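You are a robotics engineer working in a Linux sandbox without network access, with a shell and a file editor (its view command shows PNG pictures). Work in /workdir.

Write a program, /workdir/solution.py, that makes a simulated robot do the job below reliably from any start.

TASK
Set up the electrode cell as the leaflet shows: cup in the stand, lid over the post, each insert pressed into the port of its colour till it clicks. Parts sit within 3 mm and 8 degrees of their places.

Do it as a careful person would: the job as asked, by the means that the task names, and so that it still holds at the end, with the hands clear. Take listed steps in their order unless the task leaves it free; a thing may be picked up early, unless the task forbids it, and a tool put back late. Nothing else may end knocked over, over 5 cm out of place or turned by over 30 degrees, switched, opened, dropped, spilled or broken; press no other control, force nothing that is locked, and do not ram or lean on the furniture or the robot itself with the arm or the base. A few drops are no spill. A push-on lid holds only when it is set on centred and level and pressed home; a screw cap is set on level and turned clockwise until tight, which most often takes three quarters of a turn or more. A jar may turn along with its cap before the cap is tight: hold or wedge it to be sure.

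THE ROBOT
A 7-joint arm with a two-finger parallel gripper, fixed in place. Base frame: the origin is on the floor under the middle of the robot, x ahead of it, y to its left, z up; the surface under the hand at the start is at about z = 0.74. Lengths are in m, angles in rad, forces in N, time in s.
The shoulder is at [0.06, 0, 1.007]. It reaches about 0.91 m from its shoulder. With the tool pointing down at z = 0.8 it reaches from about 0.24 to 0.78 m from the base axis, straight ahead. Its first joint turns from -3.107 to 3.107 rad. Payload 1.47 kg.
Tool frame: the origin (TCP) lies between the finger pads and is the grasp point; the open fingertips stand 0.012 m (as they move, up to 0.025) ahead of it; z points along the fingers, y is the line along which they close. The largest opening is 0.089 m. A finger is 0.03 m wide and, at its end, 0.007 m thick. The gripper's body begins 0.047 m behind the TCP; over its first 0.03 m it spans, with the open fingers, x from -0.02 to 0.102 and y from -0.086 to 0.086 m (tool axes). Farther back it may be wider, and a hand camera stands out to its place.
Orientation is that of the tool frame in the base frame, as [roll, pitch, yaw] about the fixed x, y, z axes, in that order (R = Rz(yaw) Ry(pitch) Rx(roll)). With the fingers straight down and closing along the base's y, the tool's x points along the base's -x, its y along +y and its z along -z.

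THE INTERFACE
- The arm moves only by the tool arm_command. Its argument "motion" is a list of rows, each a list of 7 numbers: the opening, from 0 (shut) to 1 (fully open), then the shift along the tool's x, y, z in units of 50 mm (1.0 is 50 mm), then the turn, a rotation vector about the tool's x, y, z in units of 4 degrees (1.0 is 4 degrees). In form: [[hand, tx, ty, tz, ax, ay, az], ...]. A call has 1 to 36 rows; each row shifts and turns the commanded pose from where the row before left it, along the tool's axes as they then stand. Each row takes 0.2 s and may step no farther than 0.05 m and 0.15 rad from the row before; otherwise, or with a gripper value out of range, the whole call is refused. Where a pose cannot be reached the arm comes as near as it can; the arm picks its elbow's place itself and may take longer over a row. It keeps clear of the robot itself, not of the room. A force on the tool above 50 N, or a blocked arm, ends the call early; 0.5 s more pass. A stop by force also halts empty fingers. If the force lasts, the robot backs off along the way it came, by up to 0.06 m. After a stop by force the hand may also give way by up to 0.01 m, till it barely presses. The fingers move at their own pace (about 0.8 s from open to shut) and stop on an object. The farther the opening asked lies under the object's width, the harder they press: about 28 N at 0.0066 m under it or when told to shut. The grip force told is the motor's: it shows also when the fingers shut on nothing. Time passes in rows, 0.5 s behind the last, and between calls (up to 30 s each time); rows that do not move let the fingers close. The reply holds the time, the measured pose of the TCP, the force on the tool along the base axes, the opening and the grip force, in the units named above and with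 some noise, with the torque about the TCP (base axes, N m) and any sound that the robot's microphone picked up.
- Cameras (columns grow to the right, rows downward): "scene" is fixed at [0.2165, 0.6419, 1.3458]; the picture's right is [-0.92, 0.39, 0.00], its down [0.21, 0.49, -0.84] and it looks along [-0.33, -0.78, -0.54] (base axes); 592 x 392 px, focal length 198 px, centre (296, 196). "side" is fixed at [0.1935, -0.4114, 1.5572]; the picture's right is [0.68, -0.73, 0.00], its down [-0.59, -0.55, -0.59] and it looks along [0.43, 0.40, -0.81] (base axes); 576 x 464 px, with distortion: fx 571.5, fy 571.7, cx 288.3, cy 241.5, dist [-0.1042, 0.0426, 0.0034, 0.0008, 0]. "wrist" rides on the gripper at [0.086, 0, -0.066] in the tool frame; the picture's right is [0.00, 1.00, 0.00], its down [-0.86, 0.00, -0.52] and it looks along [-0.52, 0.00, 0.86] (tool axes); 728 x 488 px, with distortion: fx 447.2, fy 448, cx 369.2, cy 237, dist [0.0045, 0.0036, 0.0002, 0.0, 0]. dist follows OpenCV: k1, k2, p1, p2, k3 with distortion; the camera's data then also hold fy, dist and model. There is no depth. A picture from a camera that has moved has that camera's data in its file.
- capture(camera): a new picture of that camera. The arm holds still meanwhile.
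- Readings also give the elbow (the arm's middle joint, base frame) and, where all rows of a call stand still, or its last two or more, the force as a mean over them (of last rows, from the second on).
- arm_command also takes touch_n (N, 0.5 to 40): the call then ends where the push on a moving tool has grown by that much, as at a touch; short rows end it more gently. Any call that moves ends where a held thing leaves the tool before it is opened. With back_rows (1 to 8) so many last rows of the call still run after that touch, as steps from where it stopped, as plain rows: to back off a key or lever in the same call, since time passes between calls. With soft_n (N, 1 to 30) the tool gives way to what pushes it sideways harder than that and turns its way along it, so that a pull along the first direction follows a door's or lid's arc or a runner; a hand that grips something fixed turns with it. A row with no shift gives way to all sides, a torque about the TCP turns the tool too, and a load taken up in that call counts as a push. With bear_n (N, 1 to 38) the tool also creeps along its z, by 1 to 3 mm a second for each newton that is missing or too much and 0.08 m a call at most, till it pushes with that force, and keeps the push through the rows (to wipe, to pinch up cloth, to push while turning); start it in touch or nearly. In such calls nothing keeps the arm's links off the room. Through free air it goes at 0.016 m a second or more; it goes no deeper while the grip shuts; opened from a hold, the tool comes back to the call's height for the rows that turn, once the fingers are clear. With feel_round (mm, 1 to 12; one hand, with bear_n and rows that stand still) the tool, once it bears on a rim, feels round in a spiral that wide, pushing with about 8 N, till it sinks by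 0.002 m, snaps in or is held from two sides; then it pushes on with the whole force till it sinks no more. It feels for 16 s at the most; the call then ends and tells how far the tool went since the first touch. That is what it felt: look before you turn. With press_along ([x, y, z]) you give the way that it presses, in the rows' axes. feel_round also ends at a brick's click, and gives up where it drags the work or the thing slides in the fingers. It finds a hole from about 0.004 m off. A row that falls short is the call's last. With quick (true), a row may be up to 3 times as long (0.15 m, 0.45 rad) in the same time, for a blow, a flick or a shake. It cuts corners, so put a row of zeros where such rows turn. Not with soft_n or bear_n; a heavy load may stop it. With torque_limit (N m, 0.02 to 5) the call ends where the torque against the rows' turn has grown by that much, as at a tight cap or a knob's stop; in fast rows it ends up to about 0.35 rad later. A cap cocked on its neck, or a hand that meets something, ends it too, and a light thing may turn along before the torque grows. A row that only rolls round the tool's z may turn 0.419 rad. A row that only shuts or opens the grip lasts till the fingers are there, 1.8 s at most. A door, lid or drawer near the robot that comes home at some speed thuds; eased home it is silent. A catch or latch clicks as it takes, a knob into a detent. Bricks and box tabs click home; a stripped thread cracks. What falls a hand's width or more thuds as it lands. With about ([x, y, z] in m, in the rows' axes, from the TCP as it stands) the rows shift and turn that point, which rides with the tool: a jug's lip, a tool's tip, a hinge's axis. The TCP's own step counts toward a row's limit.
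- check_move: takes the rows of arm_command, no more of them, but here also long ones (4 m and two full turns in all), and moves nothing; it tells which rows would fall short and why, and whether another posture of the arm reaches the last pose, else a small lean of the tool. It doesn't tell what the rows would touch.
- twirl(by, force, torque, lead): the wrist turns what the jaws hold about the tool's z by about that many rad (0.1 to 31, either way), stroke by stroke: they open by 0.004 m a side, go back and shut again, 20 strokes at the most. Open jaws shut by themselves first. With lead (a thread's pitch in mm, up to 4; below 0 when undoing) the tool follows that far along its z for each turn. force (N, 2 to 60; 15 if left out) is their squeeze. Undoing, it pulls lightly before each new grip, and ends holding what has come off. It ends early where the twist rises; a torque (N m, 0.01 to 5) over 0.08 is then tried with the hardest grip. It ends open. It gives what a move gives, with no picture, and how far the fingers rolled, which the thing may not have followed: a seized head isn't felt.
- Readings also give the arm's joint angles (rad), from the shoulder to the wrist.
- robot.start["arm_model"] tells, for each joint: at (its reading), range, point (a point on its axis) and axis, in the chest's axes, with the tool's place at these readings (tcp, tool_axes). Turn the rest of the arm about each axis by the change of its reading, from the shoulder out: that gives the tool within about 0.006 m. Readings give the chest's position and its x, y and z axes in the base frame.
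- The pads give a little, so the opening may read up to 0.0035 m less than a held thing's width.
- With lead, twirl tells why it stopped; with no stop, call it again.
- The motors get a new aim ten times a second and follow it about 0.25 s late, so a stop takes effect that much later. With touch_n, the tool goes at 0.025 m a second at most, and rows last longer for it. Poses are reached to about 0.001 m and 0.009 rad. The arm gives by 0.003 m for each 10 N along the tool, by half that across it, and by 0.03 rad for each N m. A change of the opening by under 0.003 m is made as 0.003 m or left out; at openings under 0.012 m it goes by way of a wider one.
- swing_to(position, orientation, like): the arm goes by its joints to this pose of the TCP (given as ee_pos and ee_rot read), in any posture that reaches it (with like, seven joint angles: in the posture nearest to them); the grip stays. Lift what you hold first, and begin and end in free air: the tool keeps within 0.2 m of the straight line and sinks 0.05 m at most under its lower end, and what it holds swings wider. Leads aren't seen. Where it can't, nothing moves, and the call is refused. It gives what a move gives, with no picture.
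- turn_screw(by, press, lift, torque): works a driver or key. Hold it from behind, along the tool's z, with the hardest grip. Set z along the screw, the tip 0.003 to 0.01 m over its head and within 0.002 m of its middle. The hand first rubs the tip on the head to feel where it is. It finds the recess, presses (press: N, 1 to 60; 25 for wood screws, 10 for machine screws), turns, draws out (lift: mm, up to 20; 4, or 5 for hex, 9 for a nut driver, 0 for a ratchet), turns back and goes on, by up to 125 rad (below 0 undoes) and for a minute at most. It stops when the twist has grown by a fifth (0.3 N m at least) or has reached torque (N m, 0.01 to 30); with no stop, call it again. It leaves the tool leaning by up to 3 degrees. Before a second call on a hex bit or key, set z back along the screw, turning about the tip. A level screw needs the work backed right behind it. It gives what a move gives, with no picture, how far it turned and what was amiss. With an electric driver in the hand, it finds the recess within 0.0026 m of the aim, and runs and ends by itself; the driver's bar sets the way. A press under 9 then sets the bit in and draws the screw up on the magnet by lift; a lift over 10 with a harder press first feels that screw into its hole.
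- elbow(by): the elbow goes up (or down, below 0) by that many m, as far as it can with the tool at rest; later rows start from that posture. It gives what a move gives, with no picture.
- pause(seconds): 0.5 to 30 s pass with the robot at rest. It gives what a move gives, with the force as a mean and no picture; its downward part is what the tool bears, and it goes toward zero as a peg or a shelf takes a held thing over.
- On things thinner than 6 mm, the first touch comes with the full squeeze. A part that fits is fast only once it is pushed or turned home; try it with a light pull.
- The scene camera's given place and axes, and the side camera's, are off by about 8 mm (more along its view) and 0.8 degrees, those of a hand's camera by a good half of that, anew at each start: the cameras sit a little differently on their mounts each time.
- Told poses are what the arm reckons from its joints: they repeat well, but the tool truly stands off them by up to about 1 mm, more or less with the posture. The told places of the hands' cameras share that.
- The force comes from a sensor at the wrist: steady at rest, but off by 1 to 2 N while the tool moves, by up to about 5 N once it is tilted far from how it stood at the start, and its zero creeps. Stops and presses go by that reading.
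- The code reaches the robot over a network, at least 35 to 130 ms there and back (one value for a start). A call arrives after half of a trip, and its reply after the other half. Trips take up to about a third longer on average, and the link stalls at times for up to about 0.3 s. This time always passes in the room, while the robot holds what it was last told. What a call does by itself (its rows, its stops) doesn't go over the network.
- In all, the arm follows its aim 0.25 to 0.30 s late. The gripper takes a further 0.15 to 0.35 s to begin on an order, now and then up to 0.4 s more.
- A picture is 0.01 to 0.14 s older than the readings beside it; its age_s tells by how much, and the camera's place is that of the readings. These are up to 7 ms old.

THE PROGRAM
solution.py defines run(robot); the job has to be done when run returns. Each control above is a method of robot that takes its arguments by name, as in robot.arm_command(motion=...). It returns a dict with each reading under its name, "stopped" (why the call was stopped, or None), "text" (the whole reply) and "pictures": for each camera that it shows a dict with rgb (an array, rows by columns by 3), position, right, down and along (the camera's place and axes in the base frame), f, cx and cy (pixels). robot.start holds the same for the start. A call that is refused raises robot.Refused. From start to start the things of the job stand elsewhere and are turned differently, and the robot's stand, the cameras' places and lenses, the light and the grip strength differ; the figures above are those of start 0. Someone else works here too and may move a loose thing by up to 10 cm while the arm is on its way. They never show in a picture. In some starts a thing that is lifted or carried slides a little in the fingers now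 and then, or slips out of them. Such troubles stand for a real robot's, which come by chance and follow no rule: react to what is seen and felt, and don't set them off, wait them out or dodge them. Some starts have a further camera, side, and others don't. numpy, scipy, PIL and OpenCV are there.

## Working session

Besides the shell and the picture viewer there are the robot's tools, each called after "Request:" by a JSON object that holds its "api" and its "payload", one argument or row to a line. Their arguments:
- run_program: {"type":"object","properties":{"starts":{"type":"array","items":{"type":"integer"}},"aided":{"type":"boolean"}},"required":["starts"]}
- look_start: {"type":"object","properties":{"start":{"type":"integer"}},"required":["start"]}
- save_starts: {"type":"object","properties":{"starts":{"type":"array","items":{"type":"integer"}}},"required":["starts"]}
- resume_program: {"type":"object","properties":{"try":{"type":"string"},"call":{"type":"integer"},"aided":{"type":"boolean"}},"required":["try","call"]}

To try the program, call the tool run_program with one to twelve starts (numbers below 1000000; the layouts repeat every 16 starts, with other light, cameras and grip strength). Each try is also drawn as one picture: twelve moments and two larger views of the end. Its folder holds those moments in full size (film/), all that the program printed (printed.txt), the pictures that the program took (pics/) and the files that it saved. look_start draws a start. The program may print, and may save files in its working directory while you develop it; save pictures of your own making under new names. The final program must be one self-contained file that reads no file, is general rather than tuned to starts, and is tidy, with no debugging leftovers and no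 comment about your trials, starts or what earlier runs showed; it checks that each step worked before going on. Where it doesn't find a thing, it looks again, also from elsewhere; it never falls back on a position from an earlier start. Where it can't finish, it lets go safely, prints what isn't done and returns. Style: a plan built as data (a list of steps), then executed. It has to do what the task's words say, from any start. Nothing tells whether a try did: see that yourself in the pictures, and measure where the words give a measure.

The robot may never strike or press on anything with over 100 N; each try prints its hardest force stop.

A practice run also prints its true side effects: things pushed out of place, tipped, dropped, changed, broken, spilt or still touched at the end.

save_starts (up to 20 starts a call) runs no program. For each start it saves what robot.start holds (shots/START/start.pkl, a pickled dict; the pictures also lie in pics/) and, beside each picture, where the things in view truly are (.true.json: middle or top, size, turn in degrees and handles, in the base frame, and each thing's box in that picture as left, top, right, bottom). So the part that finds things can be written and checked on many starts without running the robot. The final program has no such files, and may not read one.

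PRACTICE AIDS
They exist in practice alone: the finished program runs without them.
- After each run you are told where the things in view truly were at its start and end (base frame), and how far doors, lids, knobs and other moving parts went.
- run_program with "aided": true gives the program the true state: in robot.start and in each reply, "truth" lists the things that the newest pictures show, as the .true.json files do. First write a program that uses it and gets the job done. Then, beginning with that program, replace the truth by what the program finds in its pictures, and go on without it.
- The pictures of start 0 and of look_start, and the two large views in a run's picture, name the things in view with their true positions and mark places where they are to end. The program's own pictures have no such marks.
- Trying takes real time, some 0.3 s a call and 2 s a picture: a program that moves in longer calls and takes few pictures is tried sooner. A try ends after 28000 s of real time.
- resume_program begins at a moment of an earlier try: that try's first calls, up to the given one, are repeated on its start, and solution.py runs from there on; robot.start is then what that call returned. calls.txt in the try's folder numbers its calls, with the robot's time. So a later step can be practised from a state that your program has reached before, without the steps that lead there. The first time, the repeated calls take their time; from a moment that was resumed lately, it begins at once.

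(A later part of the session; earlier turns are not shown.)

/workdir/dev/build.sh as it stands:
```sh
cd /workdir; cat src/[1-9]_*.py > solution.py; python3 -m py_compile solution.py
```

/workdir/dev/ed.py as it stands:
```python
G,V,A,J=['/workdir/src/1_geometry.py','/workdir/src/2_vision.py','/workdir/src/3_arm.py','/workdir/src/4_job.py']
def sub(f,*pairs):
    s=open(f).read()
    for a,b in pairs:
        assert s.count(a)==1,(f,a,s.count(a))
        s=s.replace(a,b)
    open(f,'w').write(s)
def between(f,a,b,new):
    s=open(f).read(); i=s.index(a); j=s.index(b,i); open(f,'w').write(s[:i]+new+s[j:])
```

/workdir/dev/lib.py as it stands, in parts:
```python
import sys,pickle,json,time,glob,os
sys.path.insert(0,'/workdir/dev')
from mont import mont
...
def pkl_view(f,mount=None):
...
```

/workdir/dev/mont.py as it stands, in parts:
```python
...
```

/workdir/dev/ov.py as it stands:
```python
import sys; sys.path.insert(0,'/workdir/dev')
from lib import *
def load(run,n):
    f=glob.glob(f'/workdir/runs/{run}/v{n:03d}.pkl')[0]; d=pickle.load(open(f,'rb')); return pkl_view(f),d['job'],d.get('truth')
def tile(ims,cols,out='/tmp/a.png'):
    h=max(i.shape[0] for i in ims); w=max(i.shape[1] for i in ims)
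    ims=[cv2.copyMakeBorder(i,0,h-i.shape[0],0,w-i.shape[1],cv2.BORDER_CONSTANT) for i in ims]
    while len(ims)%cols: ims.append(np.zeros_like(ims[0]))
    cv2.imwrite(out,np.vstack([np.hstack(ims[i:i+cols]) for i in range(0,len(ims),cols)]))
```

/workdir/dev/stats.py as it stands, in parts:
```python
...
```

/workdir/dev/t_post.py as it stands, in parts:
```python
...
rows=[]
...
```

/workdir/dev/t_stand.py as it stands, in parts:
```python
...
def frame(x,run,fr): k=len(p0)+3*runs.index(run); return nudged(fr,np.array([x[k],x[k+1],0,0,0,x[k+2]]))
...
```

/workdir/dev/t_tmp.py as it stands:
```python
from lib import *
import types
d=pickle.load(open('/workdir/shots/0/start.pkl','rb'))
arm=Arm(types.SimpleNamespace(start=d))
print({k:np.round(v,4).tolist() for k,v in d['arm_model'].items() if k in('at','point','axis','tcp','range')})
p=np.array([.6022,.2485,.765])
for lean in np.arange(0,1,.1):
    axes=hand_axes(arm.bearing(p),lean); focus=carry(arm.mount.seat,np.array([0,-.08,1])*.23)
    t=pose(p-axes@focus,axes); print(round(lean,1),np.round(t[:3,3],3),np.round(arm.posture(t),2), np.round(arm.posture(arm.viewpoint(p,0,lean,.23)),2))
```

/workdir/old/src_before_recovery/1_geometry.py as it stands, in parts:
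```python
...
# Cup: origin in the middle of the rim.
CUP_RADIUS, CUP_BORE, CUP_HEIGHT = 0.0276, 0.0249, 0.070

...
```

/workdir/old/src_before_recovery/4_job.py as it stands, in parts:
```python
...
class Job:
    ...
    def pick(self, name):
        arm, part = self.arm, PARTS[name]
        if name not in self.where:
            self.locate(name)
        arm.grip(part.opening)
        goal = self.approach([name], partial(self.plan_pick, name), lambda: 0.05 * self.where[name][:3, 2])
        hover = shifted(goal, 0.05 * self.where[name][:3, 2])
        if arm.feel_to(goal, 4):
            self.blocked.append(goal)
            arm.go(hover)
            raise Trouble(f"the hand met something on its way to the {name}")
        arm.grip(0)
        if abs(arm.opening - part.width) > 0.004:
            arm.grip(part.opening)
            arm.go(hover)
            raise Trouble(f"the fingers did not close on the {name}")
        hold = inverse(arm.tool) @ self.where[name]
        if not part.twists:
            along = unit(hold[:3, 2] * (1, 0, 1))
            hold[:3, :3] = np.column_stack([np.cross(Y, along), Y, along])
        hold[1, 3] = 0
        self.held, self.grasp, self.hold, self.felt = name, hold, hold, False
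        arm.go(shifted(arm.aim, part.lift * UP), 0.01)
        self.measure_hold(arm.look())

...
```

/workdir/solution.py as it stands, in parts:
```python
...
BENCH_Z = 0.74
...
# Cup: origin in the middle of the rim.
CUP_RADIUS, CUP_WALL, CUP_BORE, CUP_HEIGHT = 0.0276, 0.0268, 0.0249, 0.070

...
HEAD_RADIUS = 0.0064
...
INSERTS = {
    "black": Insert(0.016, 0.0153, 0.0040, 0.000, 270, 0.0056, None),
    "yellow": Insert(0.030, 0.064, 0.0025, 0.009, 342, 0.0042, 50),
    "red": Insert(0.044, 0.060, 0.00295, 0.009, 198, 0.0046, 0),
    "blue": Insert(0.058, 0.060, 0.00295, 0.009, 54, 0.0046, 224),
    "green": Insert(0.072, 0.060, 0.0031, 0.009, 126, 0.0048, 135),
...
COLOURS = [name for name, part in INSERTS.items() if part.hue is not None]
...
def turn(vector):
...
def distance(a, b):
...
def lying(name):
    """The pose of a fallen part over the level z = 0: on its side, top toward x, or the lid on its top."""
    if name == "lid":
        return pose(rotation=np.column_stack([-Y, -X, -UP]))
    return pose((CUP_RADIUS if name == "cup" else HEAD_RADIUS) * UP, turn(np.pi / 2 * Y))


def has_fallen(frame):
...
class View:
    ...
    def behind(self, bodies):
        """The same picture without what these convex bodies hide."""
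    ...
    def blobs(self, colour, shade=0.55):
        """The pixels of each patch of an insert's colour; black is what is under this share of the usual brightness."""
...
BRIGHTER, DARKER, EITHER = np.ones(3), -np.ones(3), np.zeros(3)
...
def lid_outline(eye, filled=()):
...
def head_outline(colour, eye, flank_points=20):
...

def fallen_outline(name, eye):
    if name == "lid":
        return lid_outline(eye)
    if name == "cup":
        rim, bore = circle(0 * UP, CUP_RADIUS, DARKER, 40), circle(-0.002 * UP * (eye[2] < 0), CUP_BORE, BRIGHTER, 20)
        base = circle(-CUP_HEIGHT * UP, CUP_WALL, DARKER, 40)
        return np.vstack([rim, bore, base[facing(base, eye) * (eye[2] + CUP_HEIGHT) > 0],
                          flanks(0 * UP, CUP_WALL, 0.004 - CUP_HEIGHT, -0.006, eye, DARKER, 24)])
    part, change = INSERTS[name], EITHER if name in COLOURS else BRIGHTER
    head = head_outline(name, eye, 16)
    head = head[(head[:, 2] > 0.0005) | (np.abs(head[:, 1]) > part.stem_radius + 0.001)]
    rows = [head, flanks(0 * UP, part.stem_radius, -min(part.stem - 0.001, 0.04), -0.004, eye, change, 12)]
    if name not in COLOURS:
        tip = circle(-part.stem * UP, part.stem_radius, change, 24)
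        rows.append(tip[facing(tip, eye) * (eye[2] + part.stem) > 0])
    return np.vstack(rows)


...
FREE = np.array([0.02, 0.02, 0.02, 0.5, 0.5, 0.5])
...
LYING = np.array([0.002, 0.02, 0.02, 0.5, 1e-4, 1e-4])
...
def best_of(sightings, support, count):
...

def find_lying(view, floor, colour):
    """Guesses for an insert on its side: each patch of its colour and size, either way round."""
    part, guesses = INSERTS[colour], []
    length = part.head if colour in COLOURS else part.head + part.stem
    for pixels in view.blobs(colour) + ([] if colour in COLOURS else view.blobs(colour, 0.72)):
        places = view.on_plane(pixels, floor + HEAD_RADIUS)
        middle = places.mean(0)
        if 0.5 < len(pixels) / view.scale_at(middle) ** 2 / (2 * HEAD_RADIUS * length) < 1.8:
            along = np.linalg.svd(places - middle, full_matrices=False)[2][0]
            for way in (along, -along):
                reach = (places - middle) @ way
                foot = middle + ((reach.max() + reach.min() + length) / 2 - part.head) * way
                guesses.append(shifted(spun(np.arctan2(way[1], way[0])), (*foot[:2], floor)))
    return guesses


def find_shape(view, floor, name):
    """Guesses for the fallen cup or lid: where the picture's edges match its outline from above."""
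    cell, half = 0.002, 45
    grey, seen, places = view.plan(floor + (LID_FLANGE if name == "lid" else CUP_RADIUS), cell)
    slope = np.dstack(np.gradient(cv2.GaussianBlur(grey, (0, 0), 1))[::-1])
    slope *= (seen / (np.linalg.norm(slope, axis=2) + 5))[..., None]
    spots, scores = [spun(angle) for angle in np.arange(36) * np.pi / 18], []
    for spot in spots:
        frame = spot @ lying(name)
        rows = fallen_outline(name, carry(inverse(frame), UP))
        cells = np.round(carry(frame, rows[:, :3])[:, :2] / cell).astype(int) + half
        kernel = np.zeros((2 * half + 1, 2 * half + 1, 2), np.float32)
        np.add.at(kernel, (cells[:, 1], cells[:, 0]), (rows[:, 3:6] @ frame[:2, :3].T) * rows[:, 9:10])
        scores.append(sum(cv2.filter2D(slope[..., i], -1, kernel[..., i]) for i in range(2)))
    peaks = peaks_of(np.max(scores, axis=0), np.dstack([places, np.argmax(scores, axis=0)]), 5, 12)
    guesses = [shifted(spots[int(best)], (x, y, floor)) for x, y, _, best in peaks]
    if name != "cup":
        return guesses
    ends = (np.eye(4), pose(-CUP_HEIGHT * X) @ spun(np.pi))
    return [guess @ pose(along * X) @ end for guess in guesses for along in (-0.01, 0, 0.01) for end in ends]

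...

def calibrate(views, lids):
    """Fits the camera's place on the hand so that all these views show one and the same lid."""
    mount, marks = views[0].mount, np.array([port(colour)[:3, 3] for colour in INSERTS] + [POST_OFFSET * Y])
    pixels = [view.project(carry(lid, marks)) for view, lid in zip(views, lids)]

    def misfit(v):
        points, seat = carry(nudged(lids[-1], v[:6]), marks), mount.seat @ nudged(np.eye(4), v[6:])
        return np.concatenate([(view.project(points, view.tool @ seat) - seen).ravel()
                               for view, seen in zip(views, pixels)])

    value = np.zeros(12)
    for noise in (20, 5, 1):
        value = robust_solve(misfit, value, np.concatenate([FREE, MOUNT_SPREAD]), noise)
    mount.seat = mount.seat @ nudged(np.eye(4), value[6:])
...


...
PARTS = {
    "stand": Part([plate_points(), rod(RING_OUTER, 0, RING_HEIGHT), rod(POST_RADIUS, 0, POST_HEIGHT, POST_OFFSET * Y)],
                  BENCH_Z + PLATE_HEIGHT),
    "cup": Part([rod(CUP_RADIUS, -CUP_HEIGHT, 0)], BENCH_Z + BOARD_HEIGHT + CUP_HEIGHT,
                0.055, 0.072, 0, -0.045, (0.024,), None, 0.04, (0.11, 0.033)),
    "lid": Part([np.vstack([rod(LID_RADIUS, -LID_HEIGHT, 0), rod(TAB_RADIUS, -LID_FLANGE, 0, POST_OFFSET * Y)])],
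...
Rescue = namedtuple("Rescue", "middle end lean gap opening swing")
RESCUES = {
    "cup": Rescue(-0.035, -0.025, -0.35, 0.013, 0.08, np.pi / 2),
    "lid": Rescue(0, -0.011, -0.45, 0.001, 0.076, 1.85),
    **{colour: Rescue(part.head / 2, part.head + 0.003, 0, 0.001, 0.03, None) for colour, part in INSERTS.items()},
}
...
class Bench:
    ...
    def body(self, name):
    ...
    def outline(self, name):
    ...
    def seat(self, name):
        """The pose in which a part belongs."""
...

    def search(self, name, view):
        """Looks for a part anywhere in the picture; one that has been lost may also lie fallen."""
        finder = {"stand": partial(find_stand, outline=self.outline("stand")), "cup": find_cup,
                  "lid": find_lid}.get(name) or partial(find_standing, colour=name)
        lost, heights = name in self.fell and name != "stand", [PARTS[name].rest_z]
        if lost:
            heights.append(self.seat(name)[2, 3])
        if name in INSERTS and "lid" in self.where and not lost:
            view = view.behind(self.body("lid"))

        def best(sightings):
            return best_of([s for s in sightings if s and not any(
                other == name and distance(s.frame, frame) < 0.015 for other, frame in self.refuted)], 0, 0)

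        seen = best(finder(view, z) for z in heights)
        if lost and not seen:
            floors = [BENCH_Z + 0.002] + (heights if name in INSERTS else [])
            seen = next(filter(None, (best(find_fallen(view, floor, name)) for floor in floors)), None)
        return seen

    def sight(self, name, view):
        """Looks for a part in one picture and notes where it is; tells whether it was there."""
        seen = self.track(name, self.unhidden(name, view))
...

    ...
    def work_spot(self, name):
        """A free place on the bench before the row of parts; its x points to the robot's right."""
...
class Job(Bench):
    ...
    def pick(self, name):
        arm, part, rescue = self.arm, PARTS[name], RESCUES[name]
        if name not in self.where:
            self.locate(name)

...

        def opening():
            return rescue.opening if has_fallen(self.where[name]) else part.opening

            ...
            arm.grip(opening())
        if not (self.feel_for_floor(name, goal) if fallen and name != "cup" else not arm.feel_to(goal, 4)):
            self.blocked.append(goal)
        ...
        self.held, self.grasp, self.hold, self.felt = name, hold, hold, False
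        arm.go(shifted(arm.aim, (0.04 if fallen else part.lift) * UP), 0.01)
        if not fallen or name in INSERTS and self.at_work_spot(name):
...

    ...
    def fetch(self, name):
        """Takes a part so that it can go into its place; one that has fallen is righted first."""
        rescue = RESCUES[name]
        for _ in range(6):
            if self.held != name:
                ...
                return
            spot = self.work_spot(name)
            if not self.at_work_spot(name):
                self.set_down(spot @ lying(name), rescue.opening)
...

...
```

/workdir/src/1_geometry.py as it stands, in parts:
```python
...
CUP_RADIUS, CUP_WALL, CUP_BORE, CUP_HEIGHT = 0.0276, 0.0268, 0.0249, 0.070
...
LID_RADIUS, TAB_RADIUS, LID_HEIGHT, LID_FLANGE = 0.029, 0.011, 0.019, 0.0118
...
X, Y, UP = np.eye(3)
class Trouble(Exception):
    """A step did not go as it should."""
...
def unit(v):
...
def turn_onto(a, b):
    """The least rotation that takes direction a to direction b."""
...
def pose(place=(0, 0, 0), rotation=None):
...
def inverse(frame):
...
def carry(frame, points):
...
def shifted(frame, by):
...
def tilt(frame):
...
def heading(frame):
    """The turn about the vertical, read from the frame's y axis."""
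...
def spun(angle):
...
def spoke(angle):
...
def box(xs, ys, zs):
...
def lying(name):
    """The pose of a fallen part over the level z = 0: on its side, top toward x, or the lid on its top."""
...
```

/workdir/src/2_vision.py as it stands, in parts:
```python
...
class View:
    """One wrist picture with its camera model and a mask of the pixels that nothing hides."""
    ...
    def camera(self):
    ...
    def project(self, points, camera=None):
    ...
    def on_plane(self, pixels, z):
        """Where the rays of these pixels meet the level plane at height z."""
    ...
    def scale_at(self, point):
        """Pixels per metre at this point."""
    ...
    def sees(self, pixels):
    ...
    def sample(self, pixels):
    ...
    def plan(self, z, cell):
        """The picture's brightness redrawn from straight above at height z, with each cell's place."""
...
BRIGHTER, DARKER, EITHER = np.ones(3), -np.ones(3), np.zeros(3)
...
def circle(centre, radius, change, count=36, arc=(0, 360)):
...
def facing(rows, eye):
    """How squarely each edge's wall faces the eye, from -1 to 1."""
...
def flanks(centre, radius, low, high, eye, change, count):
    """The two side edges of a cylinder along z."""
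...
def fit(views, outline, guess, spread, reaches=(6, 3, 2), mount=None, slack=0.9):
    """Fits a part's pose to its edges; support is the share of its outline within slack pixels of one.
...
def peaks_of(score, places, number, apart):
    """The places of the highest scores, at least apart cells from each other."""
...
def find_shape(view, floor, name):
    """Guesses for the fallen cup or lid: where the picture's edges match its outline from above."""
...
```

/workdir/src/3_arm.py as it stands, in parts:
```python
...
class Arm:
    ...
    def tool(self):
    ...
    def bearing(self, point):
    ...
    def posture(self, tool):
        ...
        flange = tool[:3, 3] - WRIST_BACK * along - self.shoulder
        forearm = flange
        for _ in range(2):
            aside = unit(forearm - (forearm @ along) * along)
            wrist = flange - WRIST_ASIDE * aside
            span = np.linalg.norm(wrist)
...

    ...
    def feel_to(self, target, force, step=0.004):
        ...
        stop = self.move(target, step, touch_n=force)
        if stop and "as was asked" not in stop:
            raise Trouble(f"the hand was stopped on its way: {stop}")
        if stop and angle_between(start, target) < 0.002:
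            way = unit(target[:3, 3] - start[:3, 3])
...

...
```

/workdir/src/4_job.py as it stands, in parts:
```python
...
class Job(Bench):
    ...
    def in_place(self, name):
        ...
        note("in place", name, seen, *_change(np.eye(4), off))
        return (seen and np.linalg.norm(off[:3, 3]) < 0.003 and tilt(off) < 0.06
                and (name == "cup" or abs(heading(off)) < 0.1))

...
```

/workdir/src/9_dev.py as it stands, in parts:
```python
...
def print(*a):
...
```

```bash
cd /workdir; cat > /tmp/e.py <<'E'
import sys; sys.path.insert(0,'/workdir/dev')
from ed import *
sub(A,("""        forearm = flange
        for _ in range(2):
            aside = unit(forearm - (forearm @ along) * along)
""","""        forearm, usual = flange, turn_onto(-UP, along) @ spoke(self.bearing(tool[:3, 3]))
        for _ in range(2):
            aside = unit(forearm - (forearm @ along) * along)
            aside *= np.copysign(1, aside @ usual)
"""),
("""        if stop and "as was asked" not in stop:
            raise Trouble(f"the hand was stopped on its way: {stop}")
""","""        if stop and "as was asked" not in stop:
            raise (OutOfReach if "reach" in stop else Trouble)(f"the hand was stopped on its way: {stop}")
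"""))
sub(J,("""        return (seen and np.linalg.norm(off[:3, 3]) < 0.003 and tilt(off) < 0.06
                and (name == "cup" or abs(heading(off)) < 0.1))""","""        square = tilt(off) < 0.13 if name == "cup" else tilt(off) < 0.06 and abs(heading(off)) < 0.1
        return seen and square and np.linalg.norm(off[:3, 3]) < 0.003"""))
E
python3 /tmp/e.py; cd dev; python3 t_tmp.py | tail -10; OMP_NUM_THREADS=1 python3 t_post.py | head -2; cd ..; python3 dev/stats.py '013*' 1 | cut -c1-200; for s in 48 49 50 53 60 63; do grep -h "in place\|mount" runs/013_start$s/notes.txt | cut -c1-150; done
```

```text
0.0 [0.618 0.255 0.906] [ 0.09 -0.    1.12] [ 0.09 -0.    1.12]
0.1 [0.605 0.25  0.907] [ 0.13 -0.    0.93] [ 0.13 -0.    0.93]
0.2 [0.592 0.244 0.907] [ 0.17 -0.    0.75] [ 0.17 -0.    0.75]
0.3 [0.579 0.238 0.905] [ 0.21 -0.    0.56] [ 0.21 -0.    0.56]
0.4 [0.566 0.232 0.902] [ 0.25 -0.    0.38] [ 0.25 -0.    0.38]
0.5 [0.554 0.226 0.897] [ 0.28 -0.    0.19] [ 0.25 -0.    0.34]
0.6 [0.542 0.221 0.891] [0.32 0.   0.02] [ 0.26 -0.    0.3 ]
0.7 [0.531 0.216 0.884] [0.35 0.   0.05] [ 0.25 -0.    0.34]
0.8 [0.521 0.211 0.876] [0.37 0.   0.02] [ 0.26 -0.    0.3 ]
0.9 [0.511 0.207 0.866] [0.39 0.   0.02] [ 0.37 -0.    0.32]
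2100 [5.9900e-02 1.0000e-04 1.0069e+00]
0.2225 roll err pct [0.05 0.13 0.21 0.96] bend [-0.18 -0.02 -0.    0.    0.01] j6 [0.01 0.46 0.78 1.09] 0.8414285714285714
48 cup:1 lid:1 bla:-0 P13 yel:0 P13 red:1 P20 blu:1 P22 gre:-0 P20
49 cup:1 lid:1 bla:-1 P26 yel:-0 P20 red:-0 P15 blu:0 P17 gre:-1 P20
50 cup:0 lid:1 bla:-0 P20 yel:0 P20 red:0 P26 blu:0 P12 gre:0 P22
51 <<parts found and camera calibrated: the hand did not get to its place>> <<parts found and camera calibrated: the hand did not get to its place>> <<parts found and camera calibrated: the hand did n
52 <<parts found and camera calibrated: the hand did not get to its place>> <<parts found and camera calibrated: the hand did not get to its place>> <<parts found and camera calibrated: the hand did n
53 cup:1 lid:9,1 bla:-1 P18 yel:1,0 P27 red:1 P19 blu:0 P16 gre:1 P27
54 <<parts found and camera calibrated: the hand did not get to its place>> <<parts found and camera calibrated: the hand did not get to its place>> <<parts found and camera calibrated: the hand did n
55 <<parts found and camera calibrated: the hand did not get to its place>> <<parts found and camera calibrated: the hand did not get to its place>> <<parts found and camera calibrated: the hand did n
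56 <<parts found and camera calibrated: the hand did not get to its place>> <<parts found and camera calibrated: the hand did not get to its place>> <<parts found and camera calibrated: the hand did n
60 <<cup in the stand: the cup does not sit as it should>> cup:1,1 lid:1 bla:-0 P22 yel:4 P19 red:0 P25 blu:-0 P25 gre:1 P14
62 <<parts found and camera calibrated: the hand did not get to its place>> <<parts found and camera calibrated: the hand did not get to its place>> <<parts found and camera calibrated: the hand did n
63 <<parts found and camera calibrated: the hand did not get to its place>> cup:6,-0 lid:1 bla:-1 P16 yel:-1 P21 red:-1 P14 blu:-1 P20 gre:-1 P12
('black', 'fx') [0.09 0.45 0.95]
('black', 'hold') [0.89 0.96 1.  ]
('black', 'pz') [-0.85 -0.3   0.05]
('black', 'z') [-1.14 -0.41 -0.14]
('blue', 'fx') [0.49 0.73 0.99]
('blue', 'hold') [0.88 0.92 0.97]
('blue', 'pz') [-1.46 -0.29  0.22]
('blue', 'z') [-0.6   0.36  0.51]
('cup', 'fx') [0.25 1.08 1.6 ]
('cup', 'hold') [0.9 1.  1. ]
('cup', 'z') [-0.19  0.65  1.29]
('green', 'fx') [0.3  0.67 1.04]
('green', 'hold') [0.78 0.93 0.96]
('green', 'pz') [-0.81 -0.46 -0.26]
('green', 'z') [-1.15 -0.02  0.68]
('lid', 'fx') [0.67 1.06 1.89]
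('lid', 'hold') [0.95 0.96 0.98]
('lid', 'z') [0.8  1.04 1.28]
('red', 'fx') [0.54 1.1  1.47]
('red', 'hold') [0.87 0.95 0.98]
('red', 'pz') [-0.97 -0.6   0.09]
('red', 'z') [-0.61  0.46  0.64]
('yellow', 'fx') [0.71 0.91 1.64]
('yellow', 'hold') [0.89 0.92 0.95]
('yellow', 'pz') [-1.01 -0.61  0.13]
('yellow', 'z') [-1.26  0.18  3.72]
#35 mount [-3.2 2.5 -0.1] h-0.0 z[-0.003 0.003] [585.7 132.5 767.2] h-105.2 z[-0.000 -0.001] s0.98/2768
#65 in place cup True (-0.60 0.61 0.78) (-0.05 -0.046 59.86)
#89 in place lid True (0.76 0.58 0.85) (0.16 0.21 0.06)
#314 in place lid True (0.37 0.53 -0.96) (0.34 0.61 1.27)
#36 mount [-3.2 -1.7 0.9] h0.4 z[0.010 0.001] [514.1 238.3 767.3] h-28.6 z[0.000 0.001] s0.99/2768
#63 in place cup True (-0.19 -0.73 0.55) (-0.12 0.47 -0.035)
#88 in place lid True (0.26 -0.27 1.01) (-0.22 0.021 -0.010)
#328 in place lid True (0.16 -0.033 -1.04) (0.60 -0.50 1.28)
#35 mount [4.0 0.4 -6.6] h0.2 z[-0.004 -0.007] [605.8 285.6 767.4] h-85.8 z[0.000 0.002] s0.94/2768
#63 in place cup True (-0.76 -0.33 0.57) (0.041 0.22 75.05)
#88 in place lid True (-0.50 0.018 0.86) (0.17 0.10 -0.05)
#320 in place lid True (0.39 0.44 -1.81) (1.96 0.38 -0.47)
#35 mount [-0.6 -0.5 6.1] h0.8 z[-0.000 0.002] [650.5 111.4 767.0] h1.0 z[-0.001 0.000] s0.99/2768
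#63 in place cup True (-0.99 -0.028 0.39) (-0.047 0.27 -0.10)
#94 in place lid True (-0.15 0.63 0.99) (-0.18 -0.013 0.10)
#354 in place lid True (-0.21 0.55 -1.09) (0.96 -0.21 -0.15)
#38 mount [1.4 -0.6 -4.8] h-0.2 z[-0.006 -0.004] [713.8 234.0 766.9] h-125.1 z[-0.000 0.002] s0.93/2768
#70 in place cup True (-0.58 0.68 0.74) (-2.92 -3.24 29.93)
#99 in place cup True (-0.34 -0.53 1.06) (-0.12 -0.11 -0.15)
#125 in place lid True (-0.89 -0.10 0.92) (0.32 -0.17 0.08)
#392 in place lid True (0.030 -0.52 -1.24) (1.34 -1.10 0.62)
#61 mount [-6.7 -3.7 1.7] h0.0 z[-0.003 0.005] [657.0 242.8 767.5] h164.8 z[-0.001 0.001] s0.95/2768
#109 in place cup True (-0.56 -0.76 0.67) (0.18 -0.12 -74.81)
#133 in place lid True (-0.49 0.27 0.69) (0.18 0.07 -0.009)
#385 in place lid True (-0.24 0.39 -1.73) (2.97 0.039 -1.14)
```

```bash
cd /workdir; cat > /tmp/e.py <<'E'
import sys; sys.path.insert(0,'/workdir/dev')
from ed import *
sub(J,("tilt(off) < 0.06 and abs(heading(off)) < 0.1","tilt(off) < 0.08 and abs(heading(off)) < 0.1"))
E
python3 /tmp/e.py; cat > dev/t_tmp.py <<'E'
from ov import *
ims=[]
for run in ['012_start32','012_start33','012_start38','012_start44','011_start32']:
    fs=sorted(glob.glob(f'/workdir/runs/{run}/v*.pkl'))
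    out=[]
    for f in fs:
        d=pickle.load(open(f,'rb'))
        t=[x for x in (d.get('truth') or []) if 'cup' in x['name']]
        if t and d['job']['fell']:
            out.append((int(f[-7:-4]),t[0]))
    print(run,[n for n,_ in out]); 
    if out: print(out[0][1])
E
cd dev; python3 t_tmp.py
```

```text
012_start32 [50, 53, 56, 59, 63, 67, 79, 83, 86, 100, 104]
{'name': 'glass cell cup', 'centre': [0.672, 0.092, 0.767], 'size': [0.055, 0.055, 0.07], 'yaw': 62.0, 'tilt': 90, 'foot_top_z': [0.73, 0.804]}
012_start33 [52, 57, 74, 78, 81, 85, 88, 91, 94, 97, 101, 104, 107, 119, 123, 126, 129, 132, 135, 138, 141, 144, 155, 159]
{'name': 'glass cell cup', 'centre': [0.647, 0.288, 0.767], 'size': [0.055, 0.055, 0.07], 'yaw': 153.0, 'tilt': 90, 'foot_top_z': [0.736, 0.799]}
012_start38 [50, 53, 56, 59, 62]
{'name': 'glass cell cup', 'centre': [0.633, 0.339, 0.776], 'size': [0.055, 0.055, 0.07], 'yaw': -17.0, 'tilt': 90, 'foot_top_z': [0.747, 0.804]}
012_start44 [52, 55, 58, 61, 64, 68, 72, 75, 79, 82, 85, 89, 92, 96]
{'name': 'glass cell cup', 'centre': [0.702, 0.343, 0.775], 'size': [0.055, 0.055, 0.07], 'yaw': 1.0, 'tilt': 90, 'foot_top_z': [0.738, 0.812]}
011_start32 [50, 53, 57, 60, 65, 71, 74, 78, 81, 84]
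{'name': 'glass cell cup', 'centre': [0.655, 0.054, 0.768], 'size': [0.055, 0.055, 0.07], 'yaw': -92.0, 'tilt': 90, 'foot_top_z': [0.732, 0.803]}
```

```bash
cd /workdir; cat > dev/t_tmp.py <<'E'
from ov import *
ims=[]
for run,ns in [('012_start32',[50,56,67,86]),('012_start33',[52,57,74,78,88,97]),('012_start38',[50,53,56]),('012_start44',[52,55,58,72]),('011_start32',[50,57,74])]:
    for n in ns:
        v,job,truth=load(run,n)
        t=[x for x in truth if 'cup' in x['name']][0]
        c=np.array(t['centre']); uv=v.project(c); h=int(v.scale_at(c)*.065)
        im=np.clip(v.image[:,:,::-1],0,255).astype(np.uint8)
        im=cv2.getRectSubPix(im,(2*h,2*h),tuple(map(float,uv)))
        im=cv2.resize(im,(260,260),interpolation=cv2.INTER_CUBIC); cv2.putText(im,f'{run[-2:]}/{n}',(3,14),0,.5,(0,0,255),1); ims.append(im)
tile(ims,5)
E
cd dev; python3 t_tmp.py
```

```text
(no output)
```

View /tmp/a.png

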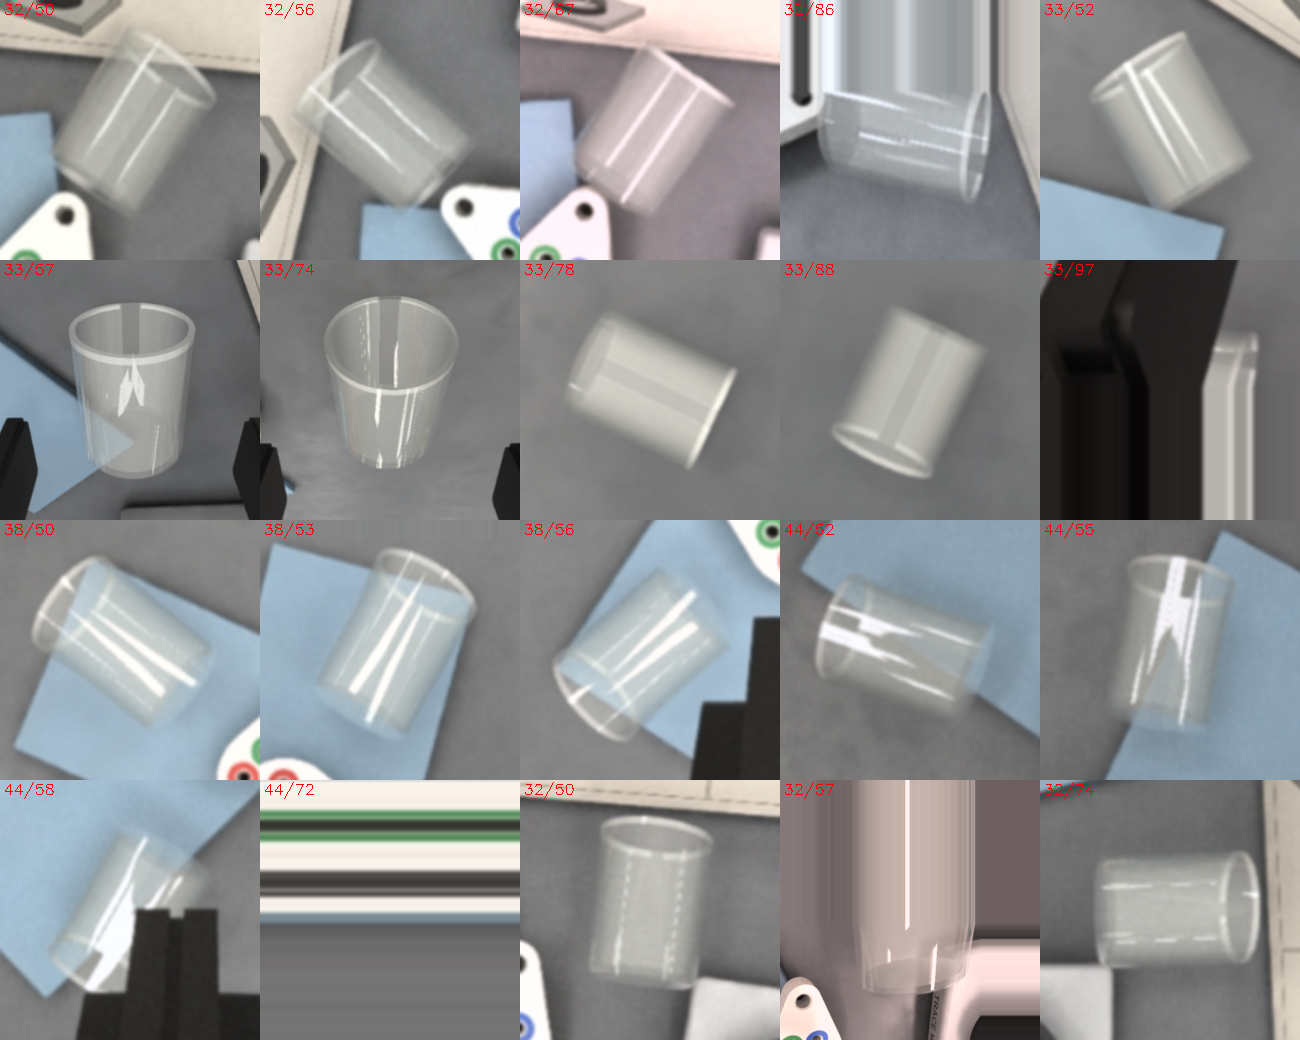

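```bash
cd /workdir; cat > dev/t_cup.py <<'E'
from ov import *
import lib
if len(sys.argv)>1: exec(open(sys.argv[1]).read(),vars(lib))
TS=[];FS=[]
for run in ['012_start32','012_start33','012_start38','012_start44','011_start32']:
    fs=sorted(glob.glob(f'/workdir/runs/{run}/v*.pkl'))
    mount=pkl_view(fs[-1]).mount
    before=[pkl_view(f,mount) for f in fs[:3]]
    out=[]
    for f in fs[12:]:
        v,job,truth=load(run,int(f[-7:-4]))
        if not job['fell'] or job['held']: continue
        if run=='012_start38' and int(f[-7:-4])>62: break
        t=[x for x in truth if 'cup' in x['name']]
        c=np.array(t[0]['centre']) if t else None
        vis=c is not None and v.sees(v.project(c+np.array([[.03,0,0],[-.03,0,0],[0,.03,0],[0,-.03,0]]))).all()
        S=[lib.fit([v],partial(lib.fallen_outline,'cup'),g@lying('cup'),lib.LYING,(7,5,3,2),slack=1.5) for g in lib.find_shape(v,.742,'cup')]
        S=[s for s in S if s.count>50]
        T=[s for s in S if c is not None and np.linalg.norm((carry(s.frame,-.035*UP)-c)[:2])<.01]
        F=[s for s in S if c is None or np.linalg.norm((carry(s.frame,-.035*UP)-c)[:2])>.04]
        def old(s):
            o=[lib.fit([b],partial(lib.fallen_outline,'cup'),s.frame,lib.LYING,(4,2),slack=1.5) for b in before]
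            return max([x.support for x in o if x.count>50],default=0)
        tb=max(T,key=lambda s:s.support,default=None); fb=max(F,key=lambda s:s.support,default=None)
        o=f[-7:-4]+':'
        if tb: o+=f"{tb.support:.2f}-{old(tb):.2f}/h{np.degrees(np.arctan2(tb.frame[1,2],tb.frame[0,2])):.0f}"
        elif vis: o+='MISS'
        if vis: TS.append(tb.support if tb else 0)
        if fb:
            FS.append(fb.support)
            if fb.support>.55: o+=f" F{fb.support:.2f}-{old(fb):.2f}"
        if len(o)>4: out.append(o)
    print(run[-7:],' | '.join(out))
print('true',np.round(np.percentile(TS,[0,10,25,50,75]),2),len(TS),'false',np.round(np.percentile(FS,[50,90,97,100]),2))
E
cat > /tmp/v1.py <<'E'
_fo=fallen_outline
def fallen_outline(name,eye):
    if name!='cup': return _fo(name,eye)
    rim, base = circle(0 * UP, CUP_RADIUS, DARKER, 40), circle(-CUP_HEIGHT * UP, CUP_WALL, DARKER, 40)
    inner=rim[facing(rim,eye)*eye[2]>0]
    inner[:,9:]=0
    return np.vstack([rim[facing(rim, eye) * eye[2] < 0], inner[::2], base[facing(base, eye) * (eye[2] + CUP_HEIGHT) > 0],
                          flanks(0 * UP, CUP_WALL, 0.004 - CUP_HEIGHT, -0.006, eye, DARKER, 24)])
def _plan(self, z, cell):
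        height, width = self.clear.shape
        corners = self.on_plane(box((0, width), (0, height), (0,))[:, :2], z)
        eye = self.camera[:3, 3]
        low, high = np.maximum(corners.min(0), eye - 0.55), np.minimum(corners.max(0), eye + 0.55)
        xs, ys = np.meshgrid(np.arange(low[0], high[0], cell), np.arange(low[1], high[1], cell))
        places = np.dstack([xs, ys, np.full_like(xs, z)])
        pixels = self.project(places)
        return self.sample(pixels).min(2), self.sees(pixels), places
View.plan=_plan
E
cd dev; export OMP_NUM_THREADS=1; (time python3 t_cup.py > /tmp/o0) 2>&1 | grep real & python3 t_cup.py /tmp/v1.py > /tmp/o1; wait; tail -1 /tmp/o0; cat /tmp/o1
```

```text
real	0m37.068s
true [0.   0.   0.   0.49 0.64] 30 false [0.43 0.57 0.61 0.64]
start32 050:MISS | 053:MISS | 056:MISS F0.55-0.06 | 059:0.70-0.12/h-28 | 063:0.49-0.10/h152 | 067:MISS F0.63-0.38 | 083: F0.56-0.27 | 086: F0.66-0.26 | 104:MISS F0.72-0.26
start33 052:0.85-0.03/h-118 | 057:0.77-0.02/h63 | 074:0.71-0.00/h-90 | 078:0.71-0.00/h90 F0.62-0.41 | 081:0.67-0.00/h-90 | 085:0.91-0.00/h90 | 088:0.84-0.00/h-90 | 091:0.95-0.00/h-90 | 094: F0.57-0.53 | 107: F0.79-0.42 | 123: F0.57-0.39 | 129: F0.63-0.23 | 132: F0.57-0.57 | 144: F0.76-0.19 | 159: F0.69-0.38
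start38 050:0.52-0.43/h86 | 053:0.54-0.31/h-93 | 056:0.52-0.46/h85 | 059:0.65-0.45/h87 | 062:MISS F0.74-0.72
start44 052:MISS | 055:MISS F0.59-0.00 | 061:0.59-0.07/h90 | 064:MISS F0.69-0.67 | 072: F0.67-0.63 | 079: F0.69-0.62 | 082: F0.67-0.64 | 085: F0.64-0.42 | 089: F0.69-0.64 | 096: F0.69-0.62
start32 050:0.76-0.01/h-1 | 053:0.77-0.04/h179 | 057: F0.63-0.06 | 071:0.72-0.01/h-2 | 074:0.93-0.01/h-1 | 078:0.77-0.02/h-1 | 081:MISS F0.72-0.67 | 084:MISS F0.61-0.57
true [0.   0.   0.   0.62 0.76] 30 false [0.5  0.69 0.75 0.79]
```

```bash
cd /workdir; cat /tmp/v1.py > /tmp/v2.py; cat >> /tmp/v2.py <<'E'
def find_shape(view, floor, name):
    cell, half = 0.002, 45
    grey, seen, places = view.plan(floor + (LID_FLANGE if name == "lid" else CUP_RADIUS), cell)
    slope = np.dstack(np.gradient(cv2.GaussianBlur(grey, (0, 0), 0.8))[::-1])
    slope *= (seen / (np.linalg.norm(slope, axis=2) + 2))[..., None]
    rows = fallen_outline(name, carry(inverse(lying(name)), UP))
    points, ways = carry(lying(name), rows[:, :3]), rows[:, 3:6] @ lying(name)[:3, :3].T * rows[:, 9:10]
    sides = [side * ways[:, 1] > 0.5 for side in (-1, 1)]
    spots, scores = [spun(angle) for angle in np.arange(36) * np.pi / 18], []

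    def match(spot, side):
        cells = np.round(carry(spot, points[side])[:, :2] / cell).astype(int) + half
        kernel = np.zeros((2 * half + 1, 2 * half + 1, 2), np.float32)
        np.add.at(kernel, (cells[:, 1], cells[:, 0]), carry(spot, ways[side])[:, :2])
        return sum(cv2.filter2D(slope[..., i], -1, kernel[..., i]) for i in range(2))
    scores = [np.minimum(*(match(spot, side) for side in sides)) for spot in spots]
    peaks = peaks_of(np.max(scores, axis=0), np.dstack([places, np.argmax(scores, axis=0)]), 8, 12)
    guesses = [shifted(spots[int(best)], (x, y, floor)) for x, y, _, best in peaks]
    if name != "cup":
        return guesses
    ends = (np.eye(4), pose(-CUP_HEIGHT * X) @ spun(np.pi))
    return [guess @ pose(along * X) @ end for guess in guesses for along in (-0.012, 0, 0.012) for end in ends]
E
cat /tmp/v2.py > /tmp/v3.py; echo "LYING=np.array([0.004, 0.02, 0.02, 0.5, 0.05, 1e-4])" >> /tmp/v3.py
cd dev; export OMP_NUM_THREADS=1; python3 t_cup.py /tmp/v3.py > /tmp/o0 & python3 t_cup.py /tmp/v2.py > /tmp/o1; wait; tail -1 /tmp/o1; cat /tmp/o0
```

```text
true [0.   0.   0.46 0.65 0.75] 30 false [0.54 0.72 0.77 0.8 ]
start32 050:0.64-0.10/h-31 | 053:0.62-0.16/h-25 F0.60-0.00 | 056:0.64-0.11/h151 F0.61-0.21 | 059:0.70-0.12/h154 | 063:0.47-0.14/h-28 | 067:MISS F0.73-0.44 | 083: F0.71-0.42 | 086: F0.70-0.20 | 104:MISS F0.77-0.18
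start33 052:0.84-0.03/h-118 | 057:0.74-0.03/h64 | 074:0.71-0.00/h-90 | 078:0.90-0.00/h90 | 081:0.66-0.00/h-90 | 085:0.90-0.00/h90 | 088:0.88-0.00/h90 | 091:0.92-0.00/h90 | 094: F0.60-0.59 | 097: F0.69-0.72 | 107: F0.79-0.41 | 123: F0.63-0.24 | 129: F0.63-0.21 | 132: F0.66-0.53 | 135: F0.67-0.29 | 144: F0.74-0.20 | 159: F0.76-0.28
start38 050:0.54-0.38/h86 | 053:0.53-0.41/h-93 F0.65-0.00 | 056:0.52-0.41/h87 F0.61-0.00 | 059:0.62-0.48/h-93 | 062:MISS F0.80-0.81
start44 052:0.44-0.07/h-90 | 055:0.44-0.13/h90 F0.62-0.00 | 061:0.60-0.06/h91 F0.56-0.00 | 064:MISS F0.82-0.80 | 068: F0.57-0.00 | 072: F0.70-0.63 | 075: F0.60-0.00 | 079: F0.70-0.60 | 082: F0.72-0.65 | 085: F0.64-0.36 | 089: F0.72-0.63 | 092: F0.59-0.00 | 096: F0.68-0.63
start32 050:0.76-0.01/h-1 | 053:0.79-0.04/h179 | 057:0.13-0.11/h159 | 071:0.74-0.01/h-2 | 074:0.93-0.01/h-1 F0.65-0.00 | 078:0.71-0.02/h179 | 081:0.80-0.06/h176 F0.72-0.74 | 084:MISS F0.60-0.57
true [0.   0.   0.48 0.65 0.78] 30 false [0.57 0.73 0.79 0.82]
```

```bash
cd /workdir; cp -r src old/src_with_cup_recovery; cat > /tmp/e.py <<'E'
import sys; sys.path.insert(0,'/workdir/dev')
from ed import *
sub(G,('''    """The pose of a fallen part over the level z = 0: on its side, top toward x, or the lid on its top."""''',
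'''    """The pose of a fallen part over the level z = 0: an insert on its side, head toward x, the lid on its top."""'''),
('''    return pose((CUP_RADIUS if name == "cup" else HEAD_RADIUS) * UP, turn(np.pi / 2 * Y))''','''    return pose(HEAD_RADIUS * UP, turn(np.pi / 2 * Y))'''),
("CUP_RADIUS, CUP_WALL, CUP_BORE, CUP_HEIGHT = 0.0276, 0.0268, 0.0249, 0.070","CUP_RADIUS, CUP_BORE, CUP_HEIGHT = 0.0276, 0.0249, 0.070"))
between(V,'def fallen_outline(name, eye):','    head = head_outline(name, eye, 16)','''def lying_outline(name, eye):
    part, change = INSERTS[name], EITHER if name in COLOURS else BRIGHTER
''')
between(V,'def find_lying(view','def calibrate(','''def find_lying(view, floor, colour):
    """Finds an insert on its side, about at the height floor: each patch of its colour and size, either way round."""
    part, sightings = INSERTS[colour], []
    length = part.head if colour in COLOURS else part.head + part.stem
    for pixels in view.blobs(colour) + ([] if colour in COLOURS else view.blobs(colour, 0.72)):
        places = view.on_plane(pixels, floor + HEAD_RADIUS)
        middle = places.mean(0)
        if 0.5 < len(pixels) / view.scale_at(middle) ** 2 / (2 * HEAD_RADIUS * length) < 1.8:
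            along = np.linalg.svd(places - middle, full_matrices=False)[2][0]
            for way in (along, -along):
                reach = (places - middle) @ way
                foot = middle + ((reach.max() + reach.min() + length) / 2 - part.head) * way
                guess = shifted(spun(np.arctan2(way[1], way[0])), (*foot[:2], floor)) @ lying(colour)
                sightings.append(fit([view], partial(lying_outline, colour), guess, LYING, (7, 5, 3, 2), slack=1.5))
    return best_of(sightings, 0.78 if colour in COLOURS else 0.86, 60)


def find_upturned_lid(view, floor):
    """Finds the lid on its top, about at the height floor, where the picture's edges match its outline."""
    cell, half = 0.002, 45
    grey, seen, places = view.plan(floor + LID_FLANGE, cell)
    slope = np.dstack(np.gradient(cv2.GaussianBlur(grey, (0, 0), 1))[::-1])
    slope *= (seen / (np.linalg.norm(slope, axis=2) + 5))[..., None]
    rows, frames, scores = lid_outline(-UP), [spun(k * np.pi / 18) @ lying("lid") for k in range(36)], []
    for frame in frames:
        cells = np.round(carry(frame, rows[:, :3])[:, :2] / cell).astype(int) + half
        kernel = np.zeros((2 * half + 1, 2 * half + 1, 2), np.float32)
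        np.add.at(kernel, (cells[:, 1], cells[:, 0]), carry(frame, rows[:, 3:6])[:, :2] * rows[:, 9:10])
        scores.append(sum(cv2.filter2D(slope[..., i], -1, kernel[..., i]) for i in range(2)))
    peaks = peaks_of(np.max(scores, axis=0), np.dstack([places, np.argmax(scores, axis=0)]), 5, 12)
    sightings = [fit([view], lid_outline, shifted(frames[int(best)], (x, y, floor)), FREE, (7, 5, 3, 2), slack=1.5)
                 for x, y, _, best in peaks]
    return best_of([s for s in sightings if abs(s.frame[2, 3] - floor) < 0.05], 0.8, 100)


''')
between(J,'    def search(self, name, view):','    def sight(','''    def search(self, name, view):
        """Looks for a part anywhere in the picture; one that has been lost may be at its seat or lie fallen."""
        finder = {"stand": partial(find_stand, outline=self.outline("stand")), "cup": find_cup,
                  "lid": find_lid}.get(name) or partial(find_standing, colour=name)
        chances = [(finder, PARTS[name].rest_z)]
        if name in self.fell and name != "stand":
            chances.append((finder, self.seat(name)[2, 3]))
            if name == "lid":
                chances.append((find_upturned_lid, BENCH_Z + 0.002))
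            elif name in INSERTS:
                chances += [(partial(find_lying, colour=name), z) for z in (BENCH_Z + 0.002, *(z for _, z in chances))]
        elif name in INSERTS and "lid" in self.where:
            view = view.behind(self.body("lid"))
        for find, z in chances:
            seen = find(view, z)
            if seen and not any(other == name and distance(seen.frame, frame) < 0.015 for other, frame in self.refuted):
                return seen
        return None

''')
sub(J,('''    "cup": Rescue(-0.035, -0.025, -0.35, 0.013, 0.08, np.pi / 2),
''',''),
('''        arm, part, rescue = self.arm, PARTS[name], RESCUES[name]
''','''        arm, part = self.arm, PARTS[name]
'''),
("return rescue.opening if has_fallen(self.where[name]) else part.opening","return (RESCUES[name] if has_fallen(self.where[name]) else part).opening"),
('if fallen and name != "cup" else','if fallen else'),
('''        rescue = RESCUES[name]
        for _ in range(6):''','''        for _ in range(6):'''),
('''            spot = self.work_spot(name)
            if not self.at_work_spot''','''            spot, rescue = self.work_spot(name), RESCUES[name]
            if not self.at_work_spot'''))
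E
python3 /tmp/e.py; sh dev/build.sh; grep -n "CUP_WALL\|fallen_outline\|find_fallen\|find_shape" solution.py
```

```text
(no output)
```

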